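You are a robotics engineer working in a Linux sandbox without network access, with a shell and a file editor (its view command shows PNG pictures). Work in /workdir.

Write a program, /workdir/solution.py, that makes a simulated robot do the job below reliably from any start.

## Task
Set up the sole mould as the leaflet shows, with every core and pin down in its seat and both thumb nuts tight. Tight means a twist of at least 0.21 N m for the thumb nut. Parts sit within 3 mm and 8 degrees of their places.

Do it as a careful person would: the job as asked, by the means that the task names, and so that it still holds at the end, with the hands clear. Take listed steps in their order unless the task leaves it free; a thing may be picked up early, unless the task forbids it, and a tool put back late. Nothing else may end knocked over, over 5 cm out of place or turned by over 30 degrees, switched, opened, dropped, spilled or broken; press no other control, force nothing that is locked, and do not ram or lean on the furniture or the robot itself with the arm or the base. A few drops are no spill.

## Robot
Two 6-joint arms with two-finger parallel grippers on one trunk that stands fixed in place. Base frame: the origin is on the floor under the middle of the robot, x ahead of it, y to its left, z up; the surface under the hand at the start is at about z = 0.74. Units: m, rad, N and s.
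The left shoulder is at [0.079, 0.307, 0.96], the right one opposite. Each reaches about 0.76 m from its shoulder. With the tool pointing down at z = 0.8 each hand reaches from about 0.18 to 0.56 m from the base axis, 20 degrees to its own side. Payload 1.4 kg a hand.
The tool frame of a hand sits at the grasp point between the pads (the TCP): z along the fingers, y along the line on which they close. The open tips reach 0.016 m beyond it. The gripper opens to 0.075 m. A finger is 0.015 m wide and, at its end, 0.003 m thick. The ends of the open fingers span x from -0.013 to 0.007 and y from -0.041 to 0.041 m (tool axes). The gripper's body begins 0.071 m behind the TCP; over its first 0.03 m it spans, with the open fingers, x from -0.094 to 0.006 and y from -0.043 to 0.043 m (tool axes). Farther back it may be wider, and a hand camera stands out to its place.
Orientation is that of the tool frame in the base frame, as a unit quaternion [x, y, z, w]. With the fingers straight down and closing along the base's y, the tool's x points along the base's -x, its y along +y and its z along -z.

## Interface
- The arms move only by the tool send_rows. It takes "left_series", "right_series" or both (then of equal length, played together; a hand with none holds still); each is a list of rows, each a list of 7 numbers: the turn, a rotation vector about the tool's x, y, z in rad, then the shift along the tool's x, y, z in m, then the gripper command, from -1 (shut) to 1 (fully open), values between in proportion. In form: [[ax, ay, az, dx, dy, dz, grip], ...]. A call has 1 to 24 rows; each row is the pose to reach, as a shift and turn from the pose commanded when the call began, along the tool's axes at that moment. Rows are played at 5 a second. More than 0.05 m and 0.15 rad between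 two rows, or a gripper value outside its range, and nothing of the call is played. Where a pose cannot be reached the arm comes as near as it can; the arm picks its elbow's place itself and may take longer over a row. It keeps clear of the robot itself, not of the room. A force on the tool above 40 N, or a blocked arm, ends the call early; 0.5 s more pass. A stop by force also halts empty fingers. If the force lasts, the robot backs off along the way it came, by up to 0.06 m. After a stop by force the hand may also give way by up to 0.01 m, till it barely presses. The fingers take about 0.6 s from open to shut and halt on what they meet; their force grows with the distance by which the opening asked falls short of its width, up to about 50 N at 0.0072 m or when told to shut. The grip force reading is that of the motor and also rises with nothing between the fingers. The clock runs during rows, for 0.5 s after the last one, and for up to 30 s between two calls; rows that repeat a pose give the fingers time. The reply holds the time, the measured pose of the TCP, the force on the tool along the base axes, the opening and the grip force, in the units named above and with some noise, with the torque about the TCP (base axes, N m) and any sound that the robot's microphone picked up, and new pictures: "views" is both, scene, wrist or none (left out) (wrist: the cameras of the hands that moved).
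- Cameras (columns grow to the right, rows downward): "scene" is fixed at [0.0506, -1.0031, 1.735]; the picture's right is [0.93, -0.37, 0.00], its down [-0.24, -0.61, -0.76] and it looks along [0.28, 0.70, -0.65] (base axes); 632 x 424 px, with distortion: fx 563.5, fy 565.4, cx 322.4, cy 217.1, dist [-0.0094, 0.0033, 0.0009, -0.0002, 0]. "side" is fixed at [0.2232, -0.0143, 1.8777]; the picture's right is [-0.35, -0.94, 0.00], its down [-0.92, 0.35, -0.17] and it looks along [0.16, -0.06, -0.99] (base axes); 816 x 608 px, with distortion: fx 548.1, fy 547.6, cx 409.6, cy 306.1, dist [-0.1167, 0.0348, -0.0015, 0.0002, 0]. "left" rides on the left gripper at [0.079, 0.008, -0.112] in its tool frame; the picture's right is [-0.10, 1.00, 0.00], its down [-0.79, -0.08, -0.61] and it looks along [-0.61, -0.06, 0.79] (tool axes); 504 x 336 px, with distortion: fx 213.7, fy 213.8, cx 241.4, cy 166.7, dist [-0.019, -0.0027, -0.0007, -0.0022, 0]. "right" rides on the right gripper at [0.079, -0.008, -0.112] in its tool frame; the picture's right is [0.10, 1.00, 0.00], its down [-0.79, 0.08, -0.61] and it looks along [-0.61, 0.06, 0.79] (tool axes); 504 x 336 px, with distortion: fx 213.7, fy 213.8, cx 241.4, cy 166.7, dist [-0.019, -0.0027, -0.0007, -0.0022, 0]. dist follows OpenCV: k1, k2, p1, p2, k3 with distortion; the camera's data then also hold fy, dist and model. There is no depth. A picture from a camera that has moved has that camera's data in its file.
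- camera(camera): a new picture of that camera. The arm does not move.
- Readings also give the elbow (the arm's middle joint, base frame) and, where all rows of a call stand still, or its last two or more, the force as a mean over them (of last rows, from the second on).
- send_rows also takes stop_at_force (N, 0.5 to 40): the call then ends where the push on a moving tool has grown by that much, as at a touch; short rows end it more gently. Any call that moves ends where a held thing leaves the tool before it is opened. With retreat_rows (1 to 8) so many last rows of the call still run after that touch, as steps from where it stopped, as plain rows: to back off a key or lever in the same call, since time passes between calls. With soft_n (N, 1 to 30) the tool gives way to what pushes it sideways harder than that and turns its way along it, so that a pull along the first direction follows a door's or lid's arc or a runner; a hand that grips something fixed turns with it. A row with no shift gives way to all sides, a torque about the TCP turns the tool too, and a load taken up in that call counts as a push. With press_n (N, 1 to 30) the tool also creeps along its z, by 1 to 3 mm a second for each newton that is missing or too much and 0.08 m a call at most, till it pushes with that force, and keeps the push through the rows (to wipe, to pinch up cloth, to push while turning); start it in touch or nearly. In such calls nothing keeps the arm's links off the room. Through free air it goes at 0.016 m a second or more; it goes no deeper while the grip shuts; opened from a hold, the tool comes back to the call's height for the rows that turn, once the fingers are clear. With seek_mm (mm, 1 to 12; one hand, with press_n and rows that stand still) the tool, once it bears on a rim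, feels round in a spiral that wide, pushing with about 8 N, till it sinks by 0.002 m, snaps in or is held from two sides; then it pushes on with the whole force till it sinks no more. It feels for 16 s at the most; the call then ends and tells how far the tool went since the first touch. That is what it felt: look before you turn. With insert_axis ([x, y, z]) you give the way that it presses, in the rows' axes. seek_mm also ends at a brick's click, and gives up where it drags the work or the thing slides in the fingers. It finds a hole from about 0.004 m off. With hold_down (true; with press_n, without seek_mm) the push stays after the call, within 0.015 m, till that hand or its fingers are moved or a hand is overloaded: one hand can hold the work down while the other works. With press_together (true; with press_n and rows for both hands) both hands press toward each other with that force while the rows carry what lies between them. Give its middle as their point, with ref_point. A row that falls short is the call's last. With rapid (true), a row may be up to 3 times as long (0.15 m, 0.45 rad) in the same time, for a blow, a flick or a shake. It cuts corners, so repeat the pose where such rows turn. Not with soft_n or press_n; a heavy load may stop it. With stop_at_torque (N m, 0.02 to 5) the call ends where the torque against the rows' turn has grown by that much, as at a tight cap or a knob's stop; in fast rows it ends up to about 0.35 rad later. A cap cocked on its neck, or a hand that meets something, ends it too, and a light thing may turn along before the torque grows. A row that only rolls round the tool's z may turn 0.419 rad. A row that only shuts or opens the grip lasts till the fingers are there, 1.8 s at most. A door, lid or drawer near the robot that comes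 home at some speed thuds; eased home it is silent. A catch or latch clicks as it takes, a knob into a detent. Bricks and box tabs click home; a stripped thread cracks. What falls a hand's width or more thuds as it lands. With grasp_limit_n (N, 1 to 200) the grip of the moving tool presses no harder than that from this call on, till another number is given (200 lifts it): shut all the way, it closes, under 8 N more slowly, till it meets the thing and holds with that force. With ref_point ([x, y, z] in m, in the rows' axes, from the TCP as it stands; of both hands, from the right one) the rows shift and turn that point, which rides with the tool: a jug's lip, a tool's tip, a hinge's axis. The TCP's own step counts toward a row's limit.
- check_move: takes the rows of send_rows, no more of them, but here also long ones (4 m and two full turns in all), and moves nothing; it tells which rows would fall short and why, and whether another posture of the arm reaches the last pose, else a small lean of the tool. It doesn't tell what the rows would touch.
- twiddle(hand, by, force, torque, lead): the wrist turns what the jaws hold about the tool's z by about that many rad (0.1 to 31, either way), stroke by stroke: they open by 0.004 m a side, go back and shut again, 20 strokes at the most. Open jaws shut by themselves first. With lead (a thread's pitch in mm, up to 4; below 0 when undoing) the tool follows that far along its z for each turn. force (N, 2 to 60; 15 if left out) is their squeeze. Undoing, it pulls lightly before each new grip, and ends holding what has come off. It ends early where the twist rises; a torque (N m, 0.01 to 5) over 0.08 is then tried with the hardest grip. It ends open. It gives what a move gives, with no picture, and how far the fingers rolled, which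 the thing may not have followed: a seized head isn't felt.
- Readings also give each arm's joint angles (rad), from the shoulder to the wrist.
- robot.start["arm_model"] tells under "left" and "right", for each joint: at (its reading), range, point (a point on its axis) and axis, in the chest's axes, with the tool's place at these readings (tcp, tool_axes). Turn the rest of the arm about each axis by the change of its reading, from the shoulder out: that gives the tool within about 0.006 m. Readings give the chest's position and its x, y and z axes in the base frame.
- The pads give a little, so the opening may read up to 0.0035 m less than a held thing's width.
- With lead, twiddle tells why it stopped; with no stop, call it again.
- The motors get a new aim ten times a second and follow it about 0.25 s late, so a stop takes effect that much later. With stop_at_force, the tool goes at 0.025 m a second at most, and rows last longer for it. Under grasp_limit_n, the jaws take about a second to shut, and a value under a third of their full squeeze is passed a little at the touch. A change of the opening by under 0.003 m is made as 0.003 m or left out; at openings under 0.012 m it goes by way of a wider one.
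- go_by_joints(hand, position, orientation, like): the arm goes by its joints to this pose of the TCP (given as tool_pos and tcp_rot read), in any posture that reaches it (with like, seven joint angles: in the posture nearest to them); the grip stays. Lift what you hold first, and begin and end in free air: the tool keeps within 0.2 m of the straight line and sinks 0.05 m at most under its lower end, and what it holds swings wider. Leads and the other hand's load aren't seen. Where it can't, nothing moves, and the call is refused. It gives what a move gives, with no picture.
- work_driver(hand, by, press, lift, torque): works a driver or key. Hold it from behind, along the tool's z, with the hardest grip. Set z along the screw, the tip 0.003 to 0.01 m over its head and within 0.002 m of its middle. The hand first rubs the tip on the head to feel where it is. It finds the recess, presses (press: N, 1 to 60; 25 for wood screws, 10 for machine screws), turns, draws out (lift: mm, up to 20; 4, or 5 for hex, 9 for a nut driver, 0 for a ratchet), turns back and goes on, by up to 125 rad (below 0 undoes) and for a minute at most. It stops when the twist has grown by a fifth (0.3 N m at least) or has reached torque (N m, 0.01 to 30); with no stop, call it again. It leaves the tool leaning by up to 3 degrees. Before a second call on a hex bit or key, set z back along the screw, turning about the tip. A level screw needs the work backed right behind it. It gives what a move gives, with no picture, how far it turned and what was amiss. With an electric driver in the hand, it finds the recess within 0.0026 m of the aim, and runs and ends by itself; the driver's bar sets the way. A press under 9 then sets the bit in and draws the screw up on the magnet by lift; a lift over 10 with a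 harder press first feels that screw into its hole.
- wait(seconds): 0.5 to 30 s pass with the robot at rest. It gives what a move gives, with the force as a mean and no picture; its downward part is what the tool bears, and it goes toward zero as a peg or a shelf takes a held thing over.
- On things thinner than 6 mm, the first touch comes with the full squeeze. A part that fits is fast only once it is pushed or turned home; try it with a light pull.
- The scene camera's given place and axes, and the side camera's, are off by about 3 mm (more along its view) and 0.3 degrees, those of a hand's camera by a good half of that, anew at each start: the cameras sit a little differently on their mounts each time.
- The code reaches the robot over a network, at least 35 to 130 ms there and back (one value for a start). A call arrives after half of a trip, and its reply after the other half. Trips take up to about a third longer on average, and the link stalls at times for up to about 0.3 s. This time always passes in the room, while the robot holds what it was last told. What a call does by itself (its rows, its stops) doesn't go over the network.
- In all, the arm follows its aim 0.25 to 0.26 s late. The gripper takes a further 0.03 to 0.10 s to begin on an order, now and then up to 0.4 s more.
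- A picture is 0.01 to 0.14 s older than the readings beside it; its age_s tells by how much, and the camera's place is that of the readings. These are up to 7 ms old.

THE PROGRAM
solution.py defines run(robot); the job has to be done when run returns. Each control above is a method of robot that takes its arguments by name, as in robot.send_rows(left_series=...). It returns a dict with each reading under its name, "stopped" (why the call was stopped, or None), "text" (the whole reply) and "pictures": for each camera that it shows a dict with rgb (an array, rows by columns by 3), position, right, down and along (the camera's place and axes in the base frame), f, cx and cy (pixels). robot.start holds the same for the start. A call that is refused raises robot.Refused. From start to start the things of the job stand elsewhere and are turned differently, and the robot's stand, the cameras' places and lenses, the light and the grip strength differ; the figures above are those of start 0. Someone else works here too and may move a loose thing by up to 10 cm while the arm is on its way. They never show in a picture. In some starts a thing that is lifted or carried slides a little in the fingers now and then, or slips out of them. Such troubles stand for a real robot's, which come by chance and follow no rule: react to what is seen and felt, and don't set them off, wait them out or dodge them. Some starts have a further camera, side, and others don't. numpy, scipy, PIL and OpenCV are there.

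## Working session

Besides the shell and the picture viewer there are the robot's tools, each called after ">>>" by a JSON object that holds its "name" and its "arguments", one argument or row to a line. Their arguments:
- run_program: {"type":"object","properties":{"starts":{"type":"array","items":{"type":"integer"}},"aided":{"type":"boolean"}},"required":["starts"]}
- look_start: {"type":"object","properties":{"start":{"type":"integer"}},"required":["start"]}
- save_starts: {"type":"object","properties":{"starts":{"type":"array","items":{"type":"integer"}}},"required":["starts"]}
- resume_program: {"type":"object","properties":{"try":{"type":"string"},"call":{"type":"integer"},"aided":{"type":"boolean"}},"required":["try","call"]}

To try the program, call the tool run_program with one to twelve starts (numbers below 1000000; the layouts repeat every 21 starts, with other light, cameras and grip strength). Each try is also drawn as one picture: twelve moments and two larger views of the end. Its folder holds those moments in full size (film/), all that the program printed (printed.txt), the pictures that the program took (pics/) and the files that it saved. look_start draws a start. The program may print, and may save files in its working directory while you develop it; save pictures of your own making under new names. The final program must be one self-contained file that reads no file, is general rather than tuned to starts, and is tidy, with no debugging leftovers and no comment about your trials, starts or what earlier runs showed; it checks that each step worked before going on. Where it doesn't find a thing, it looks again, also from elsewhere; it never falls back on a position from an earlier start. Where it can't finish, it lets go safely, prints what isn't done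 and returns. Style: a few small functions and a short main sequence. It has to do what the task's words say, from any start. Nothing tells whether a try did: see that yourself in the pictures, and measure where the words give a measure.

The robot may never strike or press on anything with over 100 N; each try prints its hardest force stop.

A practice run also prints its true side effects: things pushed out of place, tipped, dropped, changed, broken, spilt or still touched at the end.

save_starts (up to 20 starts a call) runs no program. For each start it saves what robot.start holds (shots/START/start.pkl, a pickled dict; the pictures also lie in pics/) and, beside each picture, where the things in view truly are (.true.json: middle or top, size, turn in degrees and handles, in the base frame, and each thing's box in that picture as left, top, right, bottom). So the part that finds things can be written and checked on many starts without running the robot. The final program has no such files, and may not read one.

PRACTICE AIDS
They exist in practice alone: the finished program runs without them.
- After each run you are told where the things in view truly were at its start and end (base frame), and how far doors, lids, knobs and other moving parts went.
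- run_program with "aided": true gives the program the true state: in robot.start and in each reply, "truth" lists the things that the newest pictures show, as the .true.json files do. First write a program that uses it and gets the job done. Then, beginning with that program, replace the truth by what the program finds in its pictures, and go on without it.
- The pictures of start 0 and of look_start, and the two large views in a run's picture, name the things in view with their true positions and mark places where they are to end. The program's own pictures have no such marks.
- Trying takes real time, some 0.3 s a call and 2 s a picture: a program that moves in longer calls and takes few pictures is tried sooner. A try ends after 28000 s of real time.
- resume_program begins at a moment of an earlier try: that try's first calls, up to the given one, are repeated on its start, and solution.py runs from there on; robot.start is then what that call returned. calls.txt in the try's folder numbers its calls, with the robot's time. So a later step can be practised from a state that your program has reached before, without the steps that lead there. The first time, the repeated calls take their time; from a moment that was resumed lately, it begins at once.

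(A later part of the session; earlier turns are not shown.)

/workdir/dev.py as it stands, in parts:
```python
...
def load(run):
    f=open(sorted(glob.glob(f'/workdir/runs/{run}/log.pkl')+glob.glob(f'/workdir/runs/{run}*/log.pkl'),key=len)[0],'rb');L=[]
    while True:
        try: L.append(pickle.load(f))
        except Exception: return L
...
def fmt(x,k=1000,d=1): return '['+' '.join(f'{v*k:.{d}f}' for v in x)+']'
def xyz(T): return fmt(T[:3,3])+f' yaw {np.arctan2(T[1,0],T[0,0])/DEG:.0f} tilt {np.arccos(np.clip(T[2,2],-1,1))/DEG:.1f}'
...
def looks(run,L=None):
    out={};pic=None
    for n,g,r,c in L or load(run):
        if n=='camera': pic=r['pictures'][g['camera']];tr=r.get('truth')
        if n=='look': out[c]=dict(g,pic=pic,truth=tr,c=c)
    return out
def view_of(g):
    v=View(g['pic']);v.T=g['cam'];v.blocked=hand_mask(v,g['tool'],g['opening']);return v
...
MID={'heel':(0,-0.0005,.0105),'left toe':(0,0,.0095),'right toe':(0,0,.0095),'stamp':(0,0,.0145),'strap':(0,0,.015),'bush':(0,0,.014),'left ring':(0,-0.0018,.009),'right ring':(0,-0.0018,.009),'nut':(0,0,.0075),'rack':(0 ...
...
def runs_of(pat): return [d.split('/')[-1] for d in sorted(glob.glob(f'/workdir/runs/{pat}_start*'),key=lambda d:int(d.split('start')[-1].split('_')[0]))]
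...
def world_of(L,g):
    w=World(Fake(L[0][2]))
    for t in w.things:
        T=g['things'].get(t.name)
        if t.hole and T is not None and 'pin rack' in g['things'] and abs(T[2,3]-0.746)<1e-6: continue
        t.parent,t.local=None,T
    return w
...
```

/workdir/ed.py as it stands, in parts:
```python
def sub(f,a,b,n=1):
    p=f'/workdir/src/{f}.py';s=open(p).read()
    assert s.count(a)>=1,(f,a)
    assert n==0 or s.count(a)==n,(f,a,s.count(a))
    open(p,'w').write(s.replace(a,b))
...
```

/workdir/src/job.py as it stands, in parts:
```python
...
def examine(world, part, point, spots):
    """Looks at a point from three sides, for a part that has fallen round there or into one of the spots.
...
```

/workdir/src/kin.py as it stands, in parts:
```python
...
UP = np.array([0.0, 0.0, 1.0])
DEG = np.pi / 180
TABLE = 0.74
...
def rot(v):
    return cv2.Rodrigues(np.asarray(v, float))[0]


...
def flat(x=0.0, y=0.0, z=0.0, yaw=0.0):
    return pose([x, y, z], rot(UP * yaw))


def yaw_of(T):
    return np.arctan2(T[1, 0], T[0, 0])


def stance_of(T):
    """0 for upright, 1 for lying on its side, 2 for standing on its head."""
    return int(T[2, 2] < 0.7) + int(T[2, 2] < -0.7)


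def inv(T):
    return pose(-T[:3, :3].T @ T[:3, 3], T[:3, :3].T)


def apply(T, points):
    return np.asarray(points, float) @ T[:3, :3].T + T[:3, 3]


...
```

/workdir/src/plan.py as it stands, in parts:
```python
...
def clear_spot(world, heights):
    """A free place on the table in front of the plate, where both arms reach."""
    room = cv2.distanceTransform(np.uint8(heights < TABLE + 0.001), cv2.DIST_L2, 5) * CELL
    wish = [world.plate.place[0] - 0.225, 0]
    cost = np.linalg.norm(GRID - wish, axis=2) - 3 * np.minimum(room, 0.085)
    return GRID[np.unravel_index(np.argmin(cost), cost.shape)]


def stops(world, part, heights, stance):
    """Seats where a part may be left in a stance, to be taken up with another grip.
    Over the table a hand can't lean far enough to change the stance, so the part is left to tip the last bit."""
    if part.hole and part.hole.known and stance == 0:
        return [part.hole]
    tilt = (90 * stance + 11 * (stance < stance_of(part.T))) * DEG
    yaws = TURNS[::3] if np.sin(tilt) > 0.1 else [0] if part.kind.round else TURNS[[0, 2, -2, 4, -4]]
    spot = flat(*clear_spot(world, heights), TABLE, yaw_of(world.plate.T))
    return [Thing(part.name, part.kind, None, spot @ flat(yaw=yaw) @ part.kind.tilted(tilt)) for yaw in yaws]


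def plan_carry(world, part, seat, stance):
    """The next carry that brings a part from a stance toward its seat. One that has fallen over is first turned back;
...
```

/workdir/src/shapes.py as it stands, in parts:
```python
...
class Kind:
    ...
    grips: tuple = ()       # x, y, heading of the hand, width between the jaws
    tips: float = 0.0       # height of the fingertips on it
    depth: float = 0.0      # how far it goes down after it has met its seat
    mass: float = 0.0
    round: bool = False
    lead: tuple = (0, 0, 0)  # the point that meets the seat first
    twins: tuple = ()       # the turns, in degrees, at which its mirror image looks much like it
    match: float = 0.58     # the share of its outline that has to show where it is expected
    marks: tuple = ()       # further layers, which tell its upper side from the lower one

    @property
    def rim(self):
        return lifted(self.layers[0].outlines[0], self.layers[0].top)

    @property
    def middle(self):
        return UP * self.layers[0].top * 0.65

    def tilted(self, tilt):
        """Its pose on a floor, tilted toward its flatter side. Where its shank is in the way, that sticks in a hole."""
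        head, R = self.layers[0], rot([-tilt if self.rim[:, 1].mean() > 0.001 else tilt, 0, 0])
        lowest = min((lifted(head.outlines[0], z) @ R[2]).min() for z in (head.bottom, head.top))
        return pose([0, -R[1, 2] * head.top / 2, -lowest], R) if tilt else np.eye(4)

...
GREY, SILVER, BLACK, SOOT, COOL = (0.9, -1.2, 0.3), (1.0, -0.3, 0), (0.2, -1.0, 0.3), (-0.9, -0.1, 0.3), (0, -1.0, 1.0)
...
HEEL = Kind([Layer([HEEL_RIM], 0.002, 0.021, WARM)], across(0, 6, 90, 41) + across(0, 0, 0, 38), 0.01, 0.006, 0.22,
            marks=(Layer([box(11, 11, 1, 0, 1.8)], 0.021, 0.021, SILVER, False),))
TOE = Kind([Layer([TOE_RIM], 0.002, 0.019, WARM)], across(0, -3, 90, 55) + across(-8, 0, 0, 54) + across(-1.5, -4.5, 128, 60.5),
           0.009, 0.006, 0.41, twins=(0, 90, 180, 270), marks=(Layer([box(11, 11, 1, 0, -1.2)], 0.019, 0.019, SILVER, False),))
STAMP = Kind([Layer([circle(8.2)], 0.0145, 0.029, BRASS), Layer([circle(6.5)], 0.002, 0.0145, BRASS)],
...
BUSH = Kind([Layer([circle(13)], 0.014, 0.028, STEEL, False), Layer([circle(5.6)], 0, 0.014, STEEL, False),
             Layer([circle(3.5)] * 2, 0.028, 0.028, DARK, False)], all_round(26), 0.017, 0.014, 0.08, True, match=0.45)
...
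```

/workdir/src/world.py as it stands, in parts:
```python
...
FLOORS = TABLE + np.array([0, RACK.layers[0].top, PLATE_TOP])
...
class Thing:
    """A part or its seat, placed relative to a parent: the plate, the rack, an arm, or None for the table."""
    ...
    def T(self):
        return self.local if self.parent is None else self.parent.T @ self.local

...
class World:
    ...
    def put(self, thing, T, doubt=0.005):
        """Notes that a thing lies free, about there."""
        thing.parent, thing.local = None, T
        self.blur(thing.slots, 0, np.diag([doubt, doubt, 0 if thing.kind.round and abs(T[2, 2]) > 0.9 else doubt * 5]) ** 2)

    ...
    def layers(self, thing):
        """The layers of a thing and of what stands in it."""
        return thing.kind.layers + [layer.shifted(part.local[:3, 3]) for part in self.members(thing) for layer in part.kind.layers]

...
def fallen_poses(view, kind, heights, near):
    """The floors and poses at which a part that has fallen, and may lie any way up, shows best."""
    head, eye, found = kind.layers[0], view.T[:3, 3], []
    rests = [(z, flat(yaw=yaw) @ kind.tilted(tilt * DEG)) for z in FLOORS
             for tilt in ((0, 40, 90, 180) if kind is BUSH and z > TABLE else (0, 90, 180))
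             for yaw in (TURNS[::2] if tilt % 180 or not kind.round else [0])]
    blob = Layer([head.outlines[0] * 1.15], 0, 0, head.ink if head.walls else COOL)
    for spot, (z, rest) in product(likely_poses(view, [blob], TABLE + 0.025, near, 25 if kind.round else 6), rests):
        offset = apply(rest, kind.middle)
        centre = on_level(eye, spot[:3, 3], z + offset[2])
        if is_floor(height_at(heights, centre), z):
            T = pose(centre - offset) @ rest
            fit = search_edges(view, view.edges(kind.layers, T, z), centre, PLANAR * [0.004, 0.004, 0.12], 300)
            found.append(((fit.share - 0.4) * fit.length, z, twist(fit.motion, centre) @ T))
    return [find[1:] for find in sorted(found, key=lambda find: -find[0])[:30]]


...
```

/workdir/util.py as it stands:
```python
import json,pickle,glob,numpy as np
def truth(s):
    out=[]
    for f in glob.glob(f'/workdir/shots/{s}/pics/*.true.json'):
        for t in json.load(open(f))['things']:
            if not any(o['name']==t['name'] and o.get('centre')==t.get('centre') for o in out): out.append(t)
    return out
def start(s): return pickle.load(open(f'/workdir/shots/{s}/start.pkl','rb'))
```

View /workdir/v/a.png

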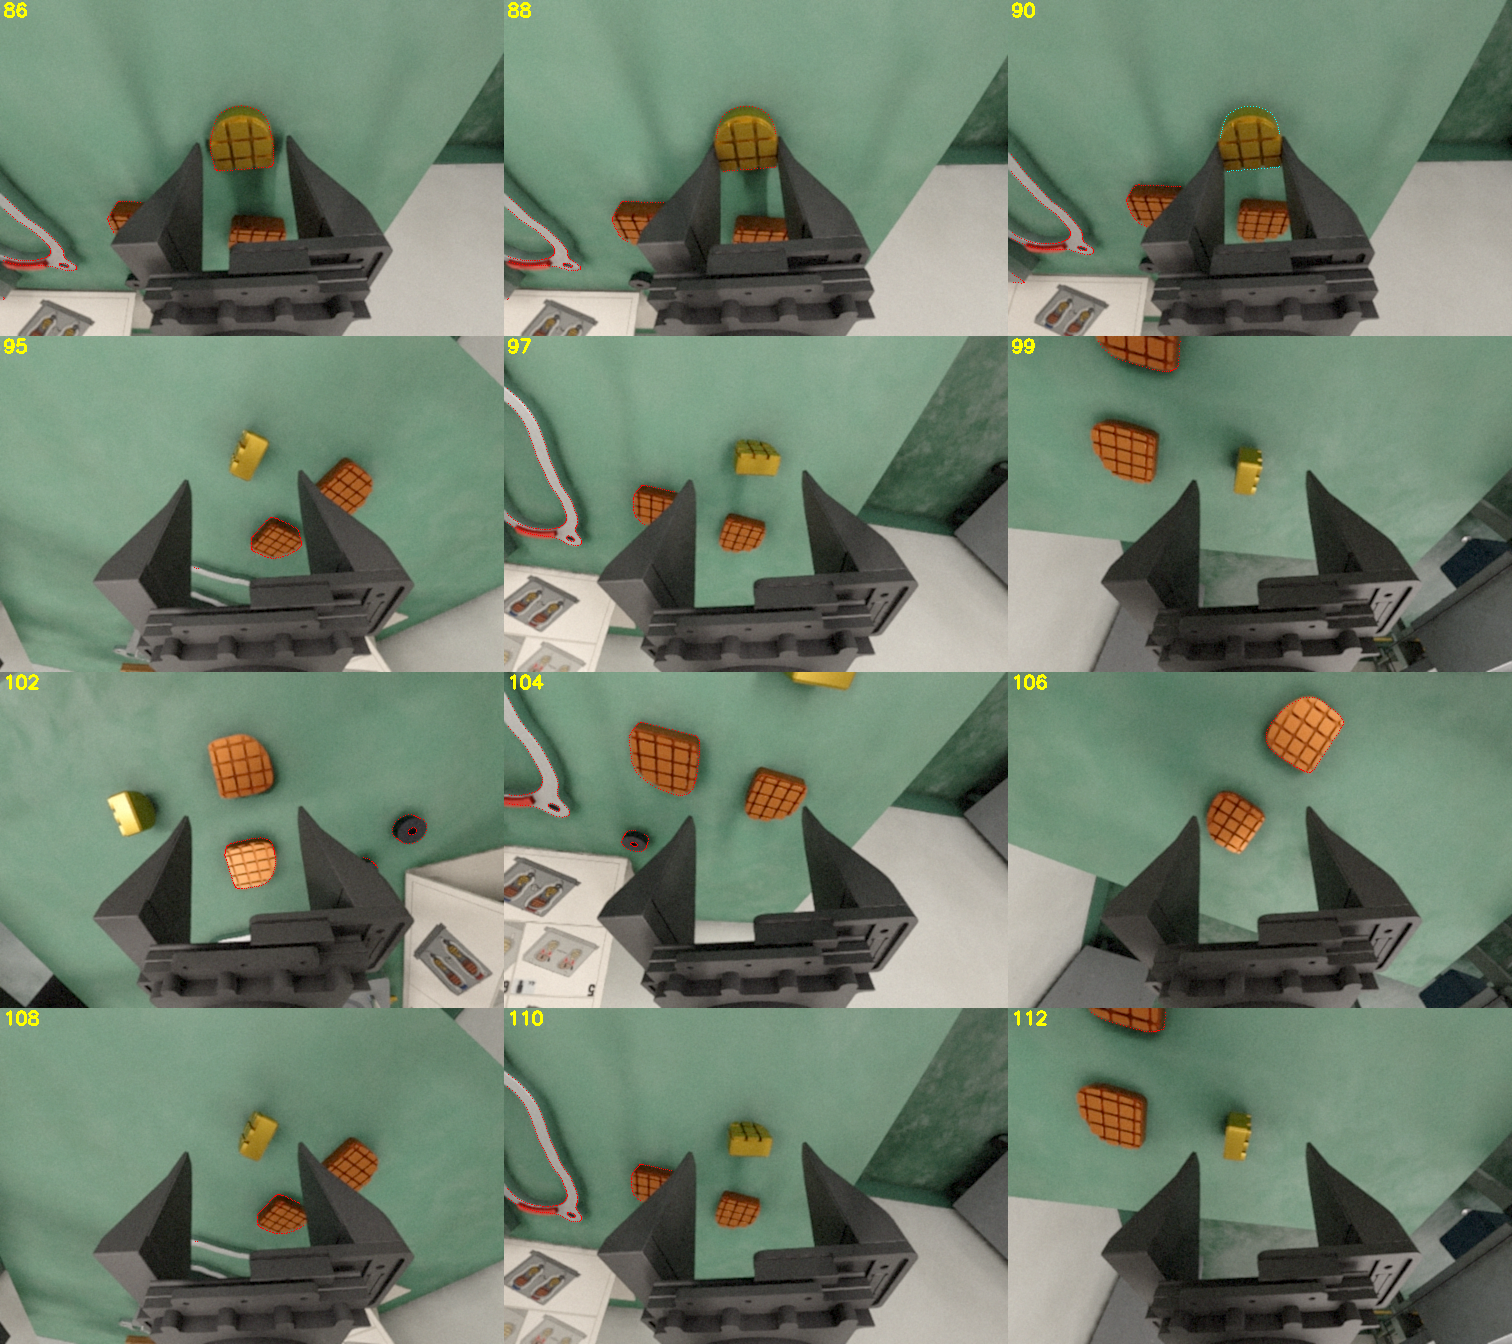

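```bash
cd /workdir; cp -r src old/src9; python3 - <<'E'
from ed import *
sub('shapes','''    def tilted(self, tilt):
        """Its pose on a floor, tilted toward its flatter side. Where its shank is in the way, that sticks in a hole."""
        head, R = self.layers[0], rot([-tilt if self.rim[:, 1].mean() > 0.001 else tilt, 0, 0])
''','''    def tilted(self, tilt, roll):
        """Its pose on a floor, tilted and rolled about its axis. Where its shank is in the way, that sticks in a hole."""
        head, R = self.layers[0], rot([tilt, 0, 0]) @ rot(UP * roll)
''')
sub('shapes','''    marks: tuple = ()       # further layers, which tell its upper side from the lower one
''','''    marks: tuple = ()       # further layers, which tell its upper side from the lower one
    rolls: tuple = (0,)     # the turns about its axis, in degrees, at which it can stand on its edge
''')
sub('shapes','''0.021, 0.021, SILVER, False),))''','''0.021, 0.021, SILVER, False),), rolls=(0, 45, 90, 180, -90, -45))''')
sub('shapes','''0.019, 0.019, SILVER, False),))''','''0.019, 0.019, SILVER, False),),
           rolls=(0, 90, 150, 180, -150, -90))''')
sub('world','''    rests = [(z, flat(yaw=yaw) @ kind.tilted(tilt * DEG)) for z in FLOORS
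             for tilt in ((0, 40, 90, 180) if kind is BUSH and z > TABLE else (0, 90, 180))
''','''    rests = [(z, flat(yaw=yaw) @ kind.tilted(tilt * DEG, roll * DEG)) for z in FLOORS
             for tilt in ((0, 40, 90, 180) if kind is BUSH and z > TABLE else (0, 90, 180))
             for roll in (kind.rolls if tilt == 90 else [0])
''')
sub('plan','''    spot = flat(*clear_spot(world, heights), TABLE, yaw_of(world.plate.T))
    return [Thing(part.name, part.kind, None, spot @ flat(yaw=yaw) @ part.kind.tilted(tilt)) for yaw in yaws]''','''    roll = 0 if part.kind.round else np.round(np.arctan2(*part.T[2, :2]) / (np.pi / 2)) * np.pi / 2
    spot = flat(*clear_spot(world, heights), TABLE, yaw_of(world.plate.T))
    return [Thing(part.name, part.kind, None, spot @ flat(yaw=yaw) @ part.kind.tilted(tilt, roll)) for yaw in yaws]''')
E
grep -n "tilted(" -r src exp/exam.py mock.py dev.py | cut -c1-150; sed -n 150,200p dev.py; cat exp/exam.py; cat ed.py
```

```text
src/world.py:269:    rests = [(z, flat(yaw=yaw) @ kind.tilted(tilt * DEG, roll * DEG)) for z in FLOORS
src/plan.py:118:    return [Thing(part.name, part.kind, None, spot @ flat(yaw=yaw) @ part.kind.tilted(tilt, roll)) for yaw in yaws]
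src/shapes.py:108:    def tilted(self, tilt, roll):
mock.py:37:        return x.place[2] if x else s.t.floor(p.place)+p.kind.tilted(stance_of(p.T)*np.pi/2)[2,3]
mock.py:41:            xy=T[:2,3]+s.rng.uniform(-.04,.04,2)*(1 if p.kind.round else 0.2);T=flat(*xy,s.t.floor(np.r_[xy,0]),yaw_of(T)+s.rng.uniform(-3,
    u=np.clip(u,0,[503,335])*k;im=cv2.copyMakeBorder(im,w*k,w*k,w*k,w*k,0)[u[1]:u[1]+2*w*k,u[0]:u[0]+2*w*k]
    im=cv2.resize(im,(size,size));cv2.putText(im,str(g['c']),(3,16),0,0.6,(255,255,0),2);return im
def world_of(L,g):
    w=World(Fake(L[0][2]))
    for t in w.things:
        T=g['things'].get(t.name)
        if t.hole and T is not None and 'pin rack' in g['things'] and abs(T[2,3]-0.746)<1e-6: continue
        t.parent,t.local=None,T
    return w
def found_world(run,c):
    L=load(run);LK=looks(run,L);w=world_of(L,LK[max(k for k in LK if k<=c)])
    g=next(g for n,g,r,k in L if n=='found' and k==c);p=next(t for t in w.parts if t.name==g['thing']);w.put(p,g['T']);p.handled=True
    return w,p,LK
def marked(g,key,at=None,k=1):
    im=overlay(g,k,lines=False);M=g['things']['plate']@inv(flat(0.579,-0.05,TABLE,-np.pi/2))
    for o in g['truth'] or []:
        if 'centre' in o and KEY(o['name'])==key and (at is None or np.hypot(*np.subtract(o['centre'][:2],at))<0.01):
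            u=view_of(g).project(apply(M,o['centre']))*k;cv2.circle(im,tuple(np.int32(u).tolist()),25*k,(255,0,0),1);cv2.putText(im,str(o['tilt']),tuple((np.int32(u)+22).tolist()),0,0.4,(255,0,0),1)
    return im
"""replays examine on the recorded views"""
exec(open('dev.py').read())
EV=pickle.load(open('exp/events'+os.environ.get('EVS','')+'.pkl','rb'))
def world_at(e):
    w=World(Fake(e['start']));g=e['looks'][-1]
    for t in w.things: t.parent,t.local=None,g['things'].get(t.name)
    part=next(t for t in w.parts if t.name==e['name']);part.handled=True;return w,part
def replay(i):
    global views_of,note
    e=EV[i];w,part=world_at(e);V=[view_of(g) for g in e['looks']];V=[v for i,v in enumerate(V) if all(np.abs(difference(v.T,u.T)).max()>0.04 for u in V[:i])];views_of=lambda *a:V;O=[]
    def note(n,**k):
        if n=='option': O.append(k)
    t=time.time();spot,agreed=examine(w,part,None,[s for s in (part.hole,w.seats[w.parts.index(part)]) if s and s.known]);part.local=spot and spot.T
    out=f"{i} {e['run']} {e['c']} {KEY(e['name'])} "
    def near(T): 
        p=apply(T,MID[KEY(part.name)]);o=min(e['truth'],key=lambda o:np.linalg.norm(o['centre']-p),default=None)
        return (np.linalg.norm(o['centre']-p)*1000,o['tilt']) if o else (999,0)
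    if part.known:
        d,tl=near(part.T);mine=np.arccos(np.clip(part.T[2,2],-1,1))/DEG;s,fr,ln=next((o['scores'],o['free'],o['lengths']*1000) for o in O if np.allclose(o['T'],part.T,atol=1e-6))
        out+=f"{'lead' if not agreed else 'ok ' if d<7 and abs(tl-mine)<15 else 'BAD'} d{d:.0f} t{mine:.0f}/{tl} {np.median(s):.2f} ev{(s+0.1)@ln:.0f}{' FREE'*(fr>0)}"
    else: out+='NONE'
    return out+f" false {max([np.median(o['scores']) for o in O if near(o['T'])[0]>20],default=-9):.2f} {time.time()-t:.0f}s"
def main(sel):
    from multiprocessing import Pool
    cv2.setNumThreads(1)
    for r in Pool(2).imap(replay,[i for i,e in enumerate(EV) if any(s in e['name'] or s==str(i) for s in sel)]): print(r,flush=True)

def show(idx,name='a',true=False):
    global views_of
    ims=[]
    for i in idx:
        e=EV[i];w,part=world_at(e);V=[view_of(g) for g in e['looks']];views_of=lambda *a:V
        spot,agreed=examine(w,part,None,[s for s in (part.hole,w.seats[w.parts.index(part)]) if s and s.known])[:2]
        print(i,xyz(spot.T),agreed)
        row=[crop(g,part.name,40,spot.T,240,True) for g in e['looks']]
        ims+=row+[0*row[0]]*(3-len(row))
    save(name,grid(ims,6))
if __name__=='__main__' and len(sys.argv)>1: main(sys.argv[1:])
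def sub(f,a,b,n=1):
    p=f'/workdir/src/{f}.py';s=open(p).read()
    assert s.count(a)>=1,(f,a)
    assert n==0 or s.count(a)==n,(f,a,s.count(a))
    open(p,'w').write(s.replace(a,b))
def fn(f,name,new):
    """replaces a function or method"""
    import ast
    p=f'/workdir/src/{f}.py';s=open(p).read();L=s.split('\n')
    N=[n for n in ast.walk(ast.parse(s)) if isinstance(n,(ast.FunctionDef,ast.ClassDef)) and n.name==name]
    assert len(N)==1,(name,len(N));n=N[0]
    a=min([n.lineno]+[d.lineno for d in n.decorator_list])-1;b=n.end_lineno
    if not new:
        while L[a-1]=='': a-=1
    open(p,'w').write('\n'.join(L[:a]+(new.strip('\n').split('\n') if new else [])+L[b:]))
```

```bash
cd /workdir; python3 - <<'E'
from ed import *
sub('shapes','rolls=(0, 45, 90, 180, -90, -45)','rolls=(180, 90, 45, 0, -45, -90)')
sub('shapes','at which it can stand on its edge','at which it stands on its edge; the steadiest first')
sub('plan','''    roll = 0 if part.kind.round else np.round(np.arctan2(*part.T[2, :2]) / (np.pi / 2)) * np.pi / 2
''','''    roll = max(part.kind.rolls, key=lambda roll: max(rot(UP * roll * DEG)[1] @ part.T[2, :3], 0.5)) * DEG
''')
E
sed -i 's/tilted(stance_of(p.T)\*np.pi\/2)/tilted(stance_of(p.T)*np.pi\/2,p.kind.rolls[0]*DEG)/' mock.py; grep -o "tilted([^;]*" mock.py
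python3 - <<'E'
exec(open('dev.py').read())
L=load('023_start92');LK=looks('023_start92',L)
for cs in ([95,97,99],[108,110,112],[102,104,106],[169,171,173]):
    w=world_of(L,LK[cs[-1]]);part=next(t for t in w.parts if t.name=='right heel core');part.handled=True
    V=[view_of(LK[c]) for c in cs];views_of=lambda *a:V
    t=time.time();spot,ev=examine(w,part,None,[]);print(cs,xyz(spot.T),spot.T[2,:3],fmt(apply(spot.T,MID['heel'])),ev,time.time()-t)
    if cs[0]==95:
        w.put(part,spot.T);t=time.time();c=plan_carry(w,part,w.seats[1],stance_of(part.T));print(c.cost,c.arm and c.arm.hand,c.grip,c.goal and xyz(c.goal.T),time.time()-t)
        if c.arm: print((part.T@c.hold)[:3],(c.goal.T@c.hold)[:3])
E
```

```text
tilted(stance_of(p.T)*np.pi/2,p.kind.rolls[0]*DEG)[2,3]
tilted(s.rng.choice([0,1,1,2 if p.kind in(BUSH,NUT) else 1])*np.pi/2*p.kind.round)
[95, 97, 99] [492.0 405.6 760.5] yaw -89 tilt 88.4 [0.2541 0.9668 0.0282] [481.5 405.3 760.3] 98.64507362088233 22.368428945541382
2.4292726690747584 left (0.0, 0.006, 1.5707963267948966, 0.041) [353.6 -1.4 741.7] yaw 135 tilt 11.0 1.3144385814666748
[[-0.7284 -0.0157  0.6849  0.4691]
 [-0.1852  0.967  -0.1748  0.4094]
 [-0.6596 -0.2541 -0.7073  0.7765]] [[ 0.5834  0.7078  0.3984  0.3458]
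 [ 0.5845 -0.7064  0.3992 -0.0093]
 [ 0.5639  0.     -0.8258  0.7676]]
[108, 110, 112] [468.6 405.6 761.0] yaw 91 tilt 91.5 [-0.2416  0.97   -0.0255] [479.1 405.6 760.2] 86.45779047006828 22.722298860549927
[102, 104, 106] [492.9 406.2 761.7] yaw -89 tilt 92.3 [ 0.2469  0.9682 -0.0393] [482.5 405.8 760.8] 0.0 21.8182156085968
[169, 171, 173] [551.1 324.9 779.2] yaw -4 tilt 90.0 [0. 1. 0.] [550.3 314.4 778.7] -0.0 23.262421369552612
```

```bash
cd /workdir; python3 - <<'E'
exec(open('dev.py').read())
for run in runs_of('023'):
    L=load(run);last=None;st=None
    for n,g,r,c in L:
        if n in('plan','took','lowered','pushed','stroke','twist','trim'): last=(c,n,g.get('thing'))
        if n=='state': st=g
        if r and n!='start' and r.get('stopped'):
            h=st['hand']
            print(run,c,r['stopped'][:90],last,fmt(st['tool'][:3,3],1000,0),'->',r[h+'_tool_pos'],r[h+'_ft_force'],st['held'])
    print(run,'calls',c,'time',[r['time_s'] for n,g,r,c in L if r and 'time_s' in r][-1])
E
```

```text
023_start84 calls 769 time 1181.4
023_start85 735 stopped in row 11 (left hand): the held thing left the tool; the commanded pose is now the (733, 'twist', None) [483 19 804] -> [0.4874, 0.0063, 0.8073] [-2.0, 0.4, 0.3] None
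023_start85 752 stopped in row 8 (left hand): the held thing left the tool; the commanded pose is now the  (750, 'twist', None) [484 19 804] -> [0.4942, 0.0096, 0.801] [3.3, -2.0, 0.4] None
023_start85 766 stopped in row 9 (left hand): the held thing left the tool; the commanded pose is now the  (764, 'twist', None) [482 19 803] -> [0.4994, 0.0097, 0.8006] [2.4, -0.6, -1.0] None
023_start85 calls 951 time 1335.1
023_start86 45 stopped in row 9 (left hand): the held thing left the tool; the commanded pose is now the  (44, 'took', 'left heel core') [438 266 765] -> [0.4373, 0.2664, 0.7882] [-0.4, -0.8, -0.3] None
023_start86 67 stopped in row 8 (left hand): the held thing left the tool; the commanded pose is now the  (64, 'took', 'left heel core') [440 267 791] -> [0.4395, 0.2685, 0.8504] [-0.8, -0.6, -2.6] left heel core
023_start86 754 stopped in row 4 (left hand): the force on the tool passed its limit at 40 N (the readings (753, 'trim', None) [490 17 810] -> [0.4839, 0.0235, 0.8072] [-4.6, 3.1, -0.8] None
023_start86 790 stopped in row 13 (left hand): the held thing left the tool; the commanded pose is now the (788, 'twist', None) [486 20 806] -> [0.473, 0.0102, 0.806] [-0.8, -0.2, 0.1] None
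023_start86 805 stopped in row 4 (left hand): the force on the tool passed its limit at 40 N (the readings (804, 'trim', None) [491 16 811] -> [0.479, 0.0267, 0.8023] [-5.1, 3.4, -1.0] None
023_start86 calls 960 time 1494.8
023_start87 499 stopped in row 7 (left hand): the held thing left the tool; the commanded pose is now the  (498, 'took', 'left thumb nut') [345 4 759] -> [0.3534, -0.0098, 0.7861] [-0.8, 0.3, -2.7] None
023_start87 calls 818 time 1195.0
023_start88 calls 741 time 1098.9
023_start89 calls 670 time 1031.3
023_start90 526 stopped in row 16 (left hand): the held thing left the tool; the commanded pose is now the (524, 'twist', None) [484 15 804] -> [0.4673, 0.0095, 0.8037] [-2.7, 1.7, 0.0] None
023_start90 calls 686 time 1091.3
023_start91 713 stopped in row 15 (right hand): the held thing left the tool; the commanded pose is now th (711, 'twist', None) [478 -119 803] -> [0.4831, -0.137, 0.8032] [0.2, 0.4, 0.3] None
023_start91 calls 730 time 1158.0
023_start92 43 stopped in row 7 (left hand): the held thing left the tool; the commanded pose is now the  (40, 'took', 'left heel core') [364 199 792] -> [0.3708, 0.1959, 0.859] [0.6, -0.3, -2.6] left heel core
023_start92 91 stopped in row 7 (left hand): the held thing left the tool; the commanded pose is now the  (88, 'took', 'right heel core') [484 402 787] -> [0.4866, 0.4081, 0.855] [2.6, 0.4, -2.7] right heel core
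023_start92 calls 570 time 1632.5
023_start98 507 stopped in row 4 (left hand): the force on the tool passed its limit at 40 N (the readings (506, 'trim', None) [473 18 806] -> [0.4726, 0.0115, 0.8054] [-0.8, 0.8, 2.8] None
023_start98 calls 748 time 1169.7
023_start99 62 stopped in row 10 (right hand): the arm was blocked; the commanded pose is now the measure (61, 'took', 'left heel core') [372 263 766] -> [0.3586, 0.2709, 0.8009] [1.9, 0.9, -1.1] None
023_start99 344 stopped in row 9 (right hand): the held thing left the tool; the commanded pose is now the (343, 'took', 'sprue bush') [539 -458 780] -> [0.5415, -0.4643, 0.812] [0.5, 0.2, -2.4] None
023_start99 calls 791 time 1162.9
023_start104 496 stopped in row 4 (left hand): the force on the tool passed its limit at 40 N (the readings (495, 'trim', None) [477 16 806] -> [0.4738, 0.0128, 0.8042] [-0.7, 0.1, 2.6] None
023_start104 742 stopped in row 12 (right hand): the held thing left the tool; the commanded pose is now th (740, 'twist', None) [476 -120 806] -> [0.488, -0.1345, 0.8046] [-2.2, -1.6, -0.4] None
023_start104 calls 759 time 1086.4
```

```bash
cd /workdir; python3 - <<'E'
exec(open('dev.py').read())
L=load('023_start85');tr=None;out=''
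for n,g,r,c in L:
    if n=='camera' and r.get('truth'): tr=[(round(o['centre'][1],3),o['centre'][2],o['yaw']) for o in r['truth'] if 'nut' in o['name'] and o['centre'][2]>0.78]
    if c>420 and n in('stroke','trouble','sits','plan'): print(c,n,{k:(round(float(v),3) if isinstance(v,(float,np.floating)) else v) for k,v in g.items() if k in('torque','opening','text','share','gap','hand')},tr)
E
```

```text
425 sits {'share': 0.944, 'gap': 0.0} []
425 plan {'hand': 'left'} []
447 sits {'share': 0.818, 'gap': 0.0} [(0.019, 0.799, -132.0)]
469 trouble {'text': "the hand can't be lined up"} [(0.019, 0.799, -132.0)]
481 stroke {'torque': 0.054, 'opening': 0.029} [(0.019, 0.799, -132.0)]
488 stroke {'torque': 0.05, 'opening': 0.028} [(0.019, 0.798, 43.0)]
503 stroke {'torque': 0.045, 'opening': 0.028} [(0.019, 0.798, -147.0)]
514 stroke {'torque': 0.03, 'opening': 0.028} [(0.019, 0.797, 33.0)]
525 stroke {'torque': 0.024, 'opening': 0.028} [(0.019, 0.796, -148.0)]
544 stroke {'torque': 0.046, 'opening': 0.028} [(0.019, 0.796, 32.0)]
555 stroke {'torque': 0.004, 'opening': 0.028} [(0.019, 0.795, -147.0)]
572 stroke {'torque': 0.022, 'opening': 0.028} [(0.019, 0.795, 32.0)]
589 stroke {'torque': 0.063, 'opening': 0.028} [(0.019, 0.794, -147.0)]
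600 stroke {'torque': -0.03, 'opening': 0.028} [(0.019, 0.793, 32.0)]
621 stroke {'torque': -0.007, 'opening': 0.028} [(0.019, 0.793, -147.0)]
638 stroke {'torque': 0.229, 'opening': 0.028} [(0.019, 0.792, 32.0)]
656 stroke {'torque': -0.063, 'opening': 0.028} [(0.019, 0.791, -146.0)]
671 stroke {'torque': -0.002, 'opening': 0.028} [(0.019, 0.791, -152.0)]
690 stroke {'torque': -0.056, 'opening': 0.028} [(0.019, 0.791, -153.0)]
701 stroke {'torque': -0.069, 'opening': 0.028} [(0.019, 0.791, -153.0)]
716 stroke {'torque': -0.059, 'opening': 0.028} [(0.019, 0.791, -154.0)]
738 stroke {'torque': -0.041, 'opening': 0.0} [(0.019, 0.791, -154.0)]
755 stroke {'torque': -0.089, 'opening': 0.0} [(0.019, 0.791, -154.0)]
769 stroke {'torque': -0.038, 'opening': 0.0} [(0.019, 0.791, -155.0)]
772 trouble {'text': "it doesn't get tight"} [(0.019, 0.791, -155.0)]
787 stroke {'torque': 0.372, 'opening': 0.028} [(0.019, 0.791, -155.0)]
790 sits {'share': 0.72, 'gap': 0.0} [(0.019, 0.791, -157.0)]
816 plan {'hand': 'left'} [(0.019, 0.791, -157.0)]
837 sits {'share': 0.86, 'gap': 0.001} [(0.019, 0.791, -157.0), (-0.119, 0.799, -131.0)]
848 stroke {'torque': 0.101, 'opening': 0.028} [(0.019, 0.791, -157.0), (-0.119, 0.799, -131.0)]
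855 stroke {'torque': 0.051, 'opening': 0.028} [(0.019, 0.791, -157.0), (-0.119, 0.798, 45.0)]
862 stroke {'torque': 0.048, 'opening': 0.028} [(0.019, 0.791, -157.0), (-0.119, 0.798, -136.0)]
869 stroke {'torque': 0.09, 'opening': 0.028} [(0.019, 0.791, -157.0), (-0.119, 0.797, 44.0)]
876 stroke {'torque': 0.05, 'opening': 0.028} [(0.019, 0.791, -157.0), (-0.119, 0.796, -136.0)]
883 stroke {'torque': 0.069, 'opening': 0.028} [(0.019, 0.791, -157.0), (-0.119, 0.796, 44.0)]
890 stroke {'torque': 0.063, 'opening': 0.028} [(0.019, 0.791, -157.0), (-0.119, 0.795, -136.0)]
897 stroke {'torque': 0.11, 'opening': 0.028} [(0.019, 0.791, -157.0), (-0.119, 0.795, 44.0)]
904 stroke {'torque': 0.106, 'opening': 0.028} [(0.019, 0.791, -157.0), (-0.119, 0.794, -135.0)]
911 stroke {'torque': 0.076, 'opening': 0.028} [(0.019, 0.791, -157.0), (-0.119, 0.793, 44.0)]
918 stroke {'torque': 0.049, 'opening': 0.028} [(0.019, 0.791, -157.0), (-0.119, 0.793, -136.0)]
925 stroke {'torque': 0.121, 'opening': 0.028} [(0.019, 0.791, -157.0), (-0.119, 0.792, 44.0)]
937 stroke {'torque': 0.11, 'opening': 0.029} [(0.019, 0.791, -157.0), (-0.119, 0.791, -136.0)]
947 stroke {'torque': 0.478, 'opening': 0.029} [(0.019, 0.791, -157.0), (-0.119, 0.791, -148.0)]
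950 sits {'share': 0.757, 'gap': -0.0} [(0.019, 0.791, -157.0), (-0.119, 0.791, -151.0)]
```

```bash
cd /workdir; python3 - <<'E'
exec(open('dev.py').read())
for run in runs_of('023')+runs_of('022'):
    L=load(run);tw=[];out=''
    for n,g,r,c in L:
        if n=='twist': tw.append(g['turned']*1000)
        if n=='sits' and 'nut' in g['thing']: out+=' ||'
        if n=='stroke':
            if len(tw)>1: out+=f" {c}:"+','.join(f'{t:.0f}' for t in tw)
            else: out+=f' {tw[0]:.0f}'
            tw=[]
    print(run[-7:],out)
E
```

```text
start84  || 50 50 46 51 54 52 49 49 47 51 48 51 47 571:15,9,8,9,7,7 || || 46 43 48 44 46 44 43 44 48 46 47 44 765:8,6,8,7,7,6 ||
start85  || 44 45 51 44 46 49 47 46 48 47 51 51 656:31,27,24,22,18,15 57 45 45 57 53 755:11,16,17,20,18,41 48 787:10,10,12,14,18,18 || || 47 48 47 48 45 45 48 43 42 43 50 46 937:36,29,27,25,22,21 947:13,8,9,7,7,7 ||
start86  || 46 42 40 41 49 41 42 43 45 38 45 42 793:32,28,27,26,23,17 815:11,10,12,10,11,13 || || 42 43 47 49 53 45 47 47 45 42 46 39 44 956:14,15,9,7,10,7 ||
start87  || 49 47 40 44 51 49 42 46 46 49 45 45 668:29,20,19,18,15,15 || || 40 43 43 40 47 39 47 44 42 42 39 41 814:22,21,20,19,16,13 ||
start88  || 48 48 48 48 50 46 52 47 53 50 48 50 50 565:7,8,8,6,7,7 || || 47 46 47 48 43 44 44 47 47 45 43 44 737:19,12,14,11,9,8 ||
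start89  || 45 46 44 46 44 45 45 48 45 42 47 44 520:35,29,28,25,22,22 530:8,7,7,7,8,7 || || 48 41 43 46 47 47 45 44 44 49 50 47 666:18,17,18,11,10,7 ||
start90  || 49 46 44 47 50 50 47 48 51 51 48 49 47 539:13,7,7,7,7,7 || || 48 43 44 46 47 45 46 43 45 44 43 40 41 672:26,23,24,28,46 682:9,12,11,12,14,13 ||
start91  || 48 45 43 47 49 42 40 47 42 46 48 47 568:35,37,31,26,23,22 578:9,8,9,7,8,9 || || 47 51 43 43 51 54 44 48 52 48 48 46 38 726:7,7,7,7,7,6 ||
start92 
start98  || 49 46 49 48 39 45 46 42 45 41 45 44 38 598:7,7,7,7,7,8 || || 40 48 47 41 50 43 45 51 42 41 40 44 744:11,7,7,6,6,6 ||
start99  || 49 50 50 42 44 48 50 51 46 46 45 46 585:35,34,30,25,22,20 597:10,13,12,14,14,15 || || 43 41 43 46 44 48 40 46 42 47 45 43 787:11,12,9,7,6,6 ||
tart104  || 45 51 44 44 45 43 43 44 45 42 45 42 582:32,31,26,23,28,20 596:7,7,7,7,5,7 || || 47 44 46 47 45 48 49 44 45 42 46 45 44 755:9,7,6,8,6,7 ||
start72  || ||
start73  || ||
start74  || ||
start75  || ||
start76  || ||
start77  || ||
start78  || ||
start79  || ||
start80  || ||
start81  || ||
start82  ||
start83  || ||
```

```bash
cd /workdir; git status 2>/dev/null | head -3; grep -n "rolls" src/*.py | cut -c1-170; python3 - <<'E'
exec(open('dev.py').read())
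L=load('023_start85');nut=None
for n,g,r,c in L:
    if n=='look': nut=g['things'].get('left thumb nut')
    if not(646<c<720 or 776<c<788): continue
    if n=='send_rows': rr=r;gg=g
    if n=='state':
        p=apply(inv(g['tool']),nut[:3,3]+UP*0.01)
        if gg['left_series'][-1][6]<-0.9: print(c,len(gg['left_series']),gg['grasp_limit_n'],'F',rr['left_grasp_force'],f"w {g['opening']*1000:.1f}",'nut in tool',fmt(p),'q',fmt(g['q'],1000,0),'lag',fmt(g['aim']-g['rest'],1000,0))
E
```

```text
src/plan.py:116:    roll = max(part.kind.rolls, key=lambda roll: max(rot(UP * roll * DEG)[1] @ part.T[2, :3], 0.5)) * DEG
src/shapes.py:98:    rolls: tuple = (0,)     # the turns about its axis, in degrees, at which it stands on its edge; the steadiest first
src/shapes.py:168:            marks=(Layer([box(11, 11, 1, 0, 1.8)], 0.021, 0.021, SILVER, False),), rolls=(180, 90, 45, 0, -45, -90))
src/shapes.py:171:           rolls=(0, 90, 150, 180, -150, -90))
src/world.py:271:             for roll in (kind.rolls if tilt == 90 else [0])
648 4 200 F 51.1 w 27.3 nut in tool [-331.6 -151.9 140.1] q [-573 1193 -920 1349 236 -1590] lag [1 16 -31 19 -1 -0]
649 3 200 F 51.0 w 27.3 nut in tool [-335.9 -142.6 140.0] q [-572 1191 -916 1343 235 -1559] lag [-0 2 -4 6 1 38]
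650 3 200 F 50.7 w 27.0 nut in tool [-339.2 -133.1 141.1] q [-572 1191 -917 1338 236 -1532] lag [-0 -0 1 4 -1 42]
651 3 200 F 50.8 w 27.0 nut in tool [-340.8 -125.9 141.0] q [-571 1189 -913 1332 236 -1508] lag [-2 2 -4 6 0 45]
652 3 200 F 50.8 w 27.0 nut in tool [-343.6 -117.8 141.5] q [-570 1190 -915 1329 235 -1486] lag [-0 -1 2 3 1 47]
653 3 200 F 51.0 w 27.0 nut in tool [-345.5 -111.7 141.5] q [-570 1190 -916 1327 234 -1469] lag [-0 -0 1 3 1 51]
654 3 200 F 50.6 w 27.0 nut in tool [-347.0 -106.4 141.8] q [-570 1190 -916 1325 233 -1454] lag [-0 -0 1 2 0 54]
655 4 12 F 12.6 w 27.5 nut in tool [-347.6 -104.4 142.1] q [-570 1189 -913 1321 234 -1450] lag [0 1 -3 4 -1 -3]
656 15 12 F 8.1 w 28.1 nut in tool [369.1 121.3 -25.5] q [-592 1203 -929 1363 -209 1625] lag [-2 9 7 46 -26 8]
668 4 200 F 50.7 w 28.1 nut in tool [-335.5 -144.5 137.6] q [-571 1189 -910 1338 232 -1567] lag [0 10 -19 5 -0 -1]
669 3 200 F 50.6 w 27.5 nut in tool [-343.9 -125.1 137.8] q [-571 1190 -911 1330 228 -1510] lag [0 -1 1 8 3 12]
670 4 12 F 12.8 w 28.1 nut in tool [-344.7 -124.4 138.1] q [-572 1183 -896 1321 228 -1509] lag [1 8 -15 9 0 -1]
671 16 12 F 9.8 w 28.1 nut in tool [367.4 122.9 -27.5] q [-591 1232 -987 1395 -215 1619] lag [-4 -1 24 17 -20 14]
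687 4 200 F 51.0 w 28.1 nut in tool [-334.7 -144.7 138.8] q [-572 1204 -938 1354 237 -1569] lag [1 8 -15 4 -1 -0]
688 3 200 F 51.0 w 27.8 nut in tool [-341.1 -129.7 139.0] q [-572 1206 -941 1349 234 -1525] lag [0 -2 3 4 2 24]
689 4 12 F 12.4 w 28.4 nut in tool [-341.3 -129.0 139.1] q [-572 1202 -933 1343 234 -1523] lag [-0 4 -9 6 0 -2]
690 16 12 F 9.6 w 28.1 nut in tool [370.1 120.4 -32.8] q [-590 1220 -964 1379 -228 1625] lag [-3 35 -9 36 -7 8]
698 4 200 F 51.0 w 28.1 nut in tool [-334.8 -145.9 136.3] q [-569 1207 -943 1357 231 -1572] lag [0 2 -3 -3 -0 -0]
699 3 200 F 51.0 w 27.8 nut in tool [-341.4 -131.7 136.5] q [-569 1196 -922 1340 228 -1526] lag [-0 11 -22 18 2 24]
700 4 12 F 12.6 w 28.4 nut in tool [-342.7 -128.7 136.6] q [-569 1197 -924 1339 228 -1520] lag [0 -1 2 1 1 -6]
701 16 12 F 8.8 w 28.4 nut in tool [366.7 121.7 -26.9] q [-588 1210 -944 1368 -215 1626] lag [-5 21 -19 43 -20 7]
713 4 200 F 50.6 w 28.1 nut in tool [-338.6 -138.7 136.7] q [-569 1186 -898 1326 231 -1550] lag [2 9 -18 15 -2 1]
714 3 200 F 51.1 w 27.8 nut in tool [-345.7 -120.2 136.0] q [-568 1185 -895 1316 226 -1494] lag [-1 1 -2 10 4 12]
715 4 12 F 13.0 w 28.1 nut in tool [-346.3 -119.5 136.5] q [-569 1183 -891 1312 226 -1494] lag [1 2 -4 3 0 0]
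716 16 12 F 8.5 w 28.4 nut in tool [368.4 122.1 -28.1] q [-589 1204 -935 1367 -220 1625] lag [-3 2 15 40 -15 8]
781 4 200 F 51.0 w 28.4 nut in tool [-334.4 -148.4 134.9] q [-570 1211 -952 1367 227 -1578] lag [0 -3 7 -4 -1 -0]
782 3 200 F 50.9 w 28.4 nut in tool [-335.2 -145.1 135.1] q [-570 1218 -967 1374 226 -1568] lag [-1 -7 15 -7 0 59]
783 3 200 F 50.6 w 28.4 nut in tool [-336.8 -141.5 135.2] q [-570 1222 -975 1377 227 -1558] lag [0 -4 8 -3 -1 59]
784 3 200 F 51.1 w 28.4 nut in tool [-337.9 -138.2 134.7] q [-569 1218 -967 1370 225 -1546] lag [-1 4 -8 7 2 57]
785 3 200 F 51.0 w 28.4 nut in tool [-339.4 -133.0 135.2] q [-568 1220 -971 1369 225 -1532] lag [-1 -1 3 1 0 55]
786 3 200 F 50.7 w 28.1 nut in tool [-341.2 -127.1 135.1] q [-567 1223 -976 1369 225 -1514] lag [-1 -3 6 -0 0 51]
787 3 200 F 51.2 w 28.1 nut in tool [-343.0 -120.5 136.2] q [-567 1223 -978 1367 225 -1496] lag [-0 -1 2 2 -1 51]
```

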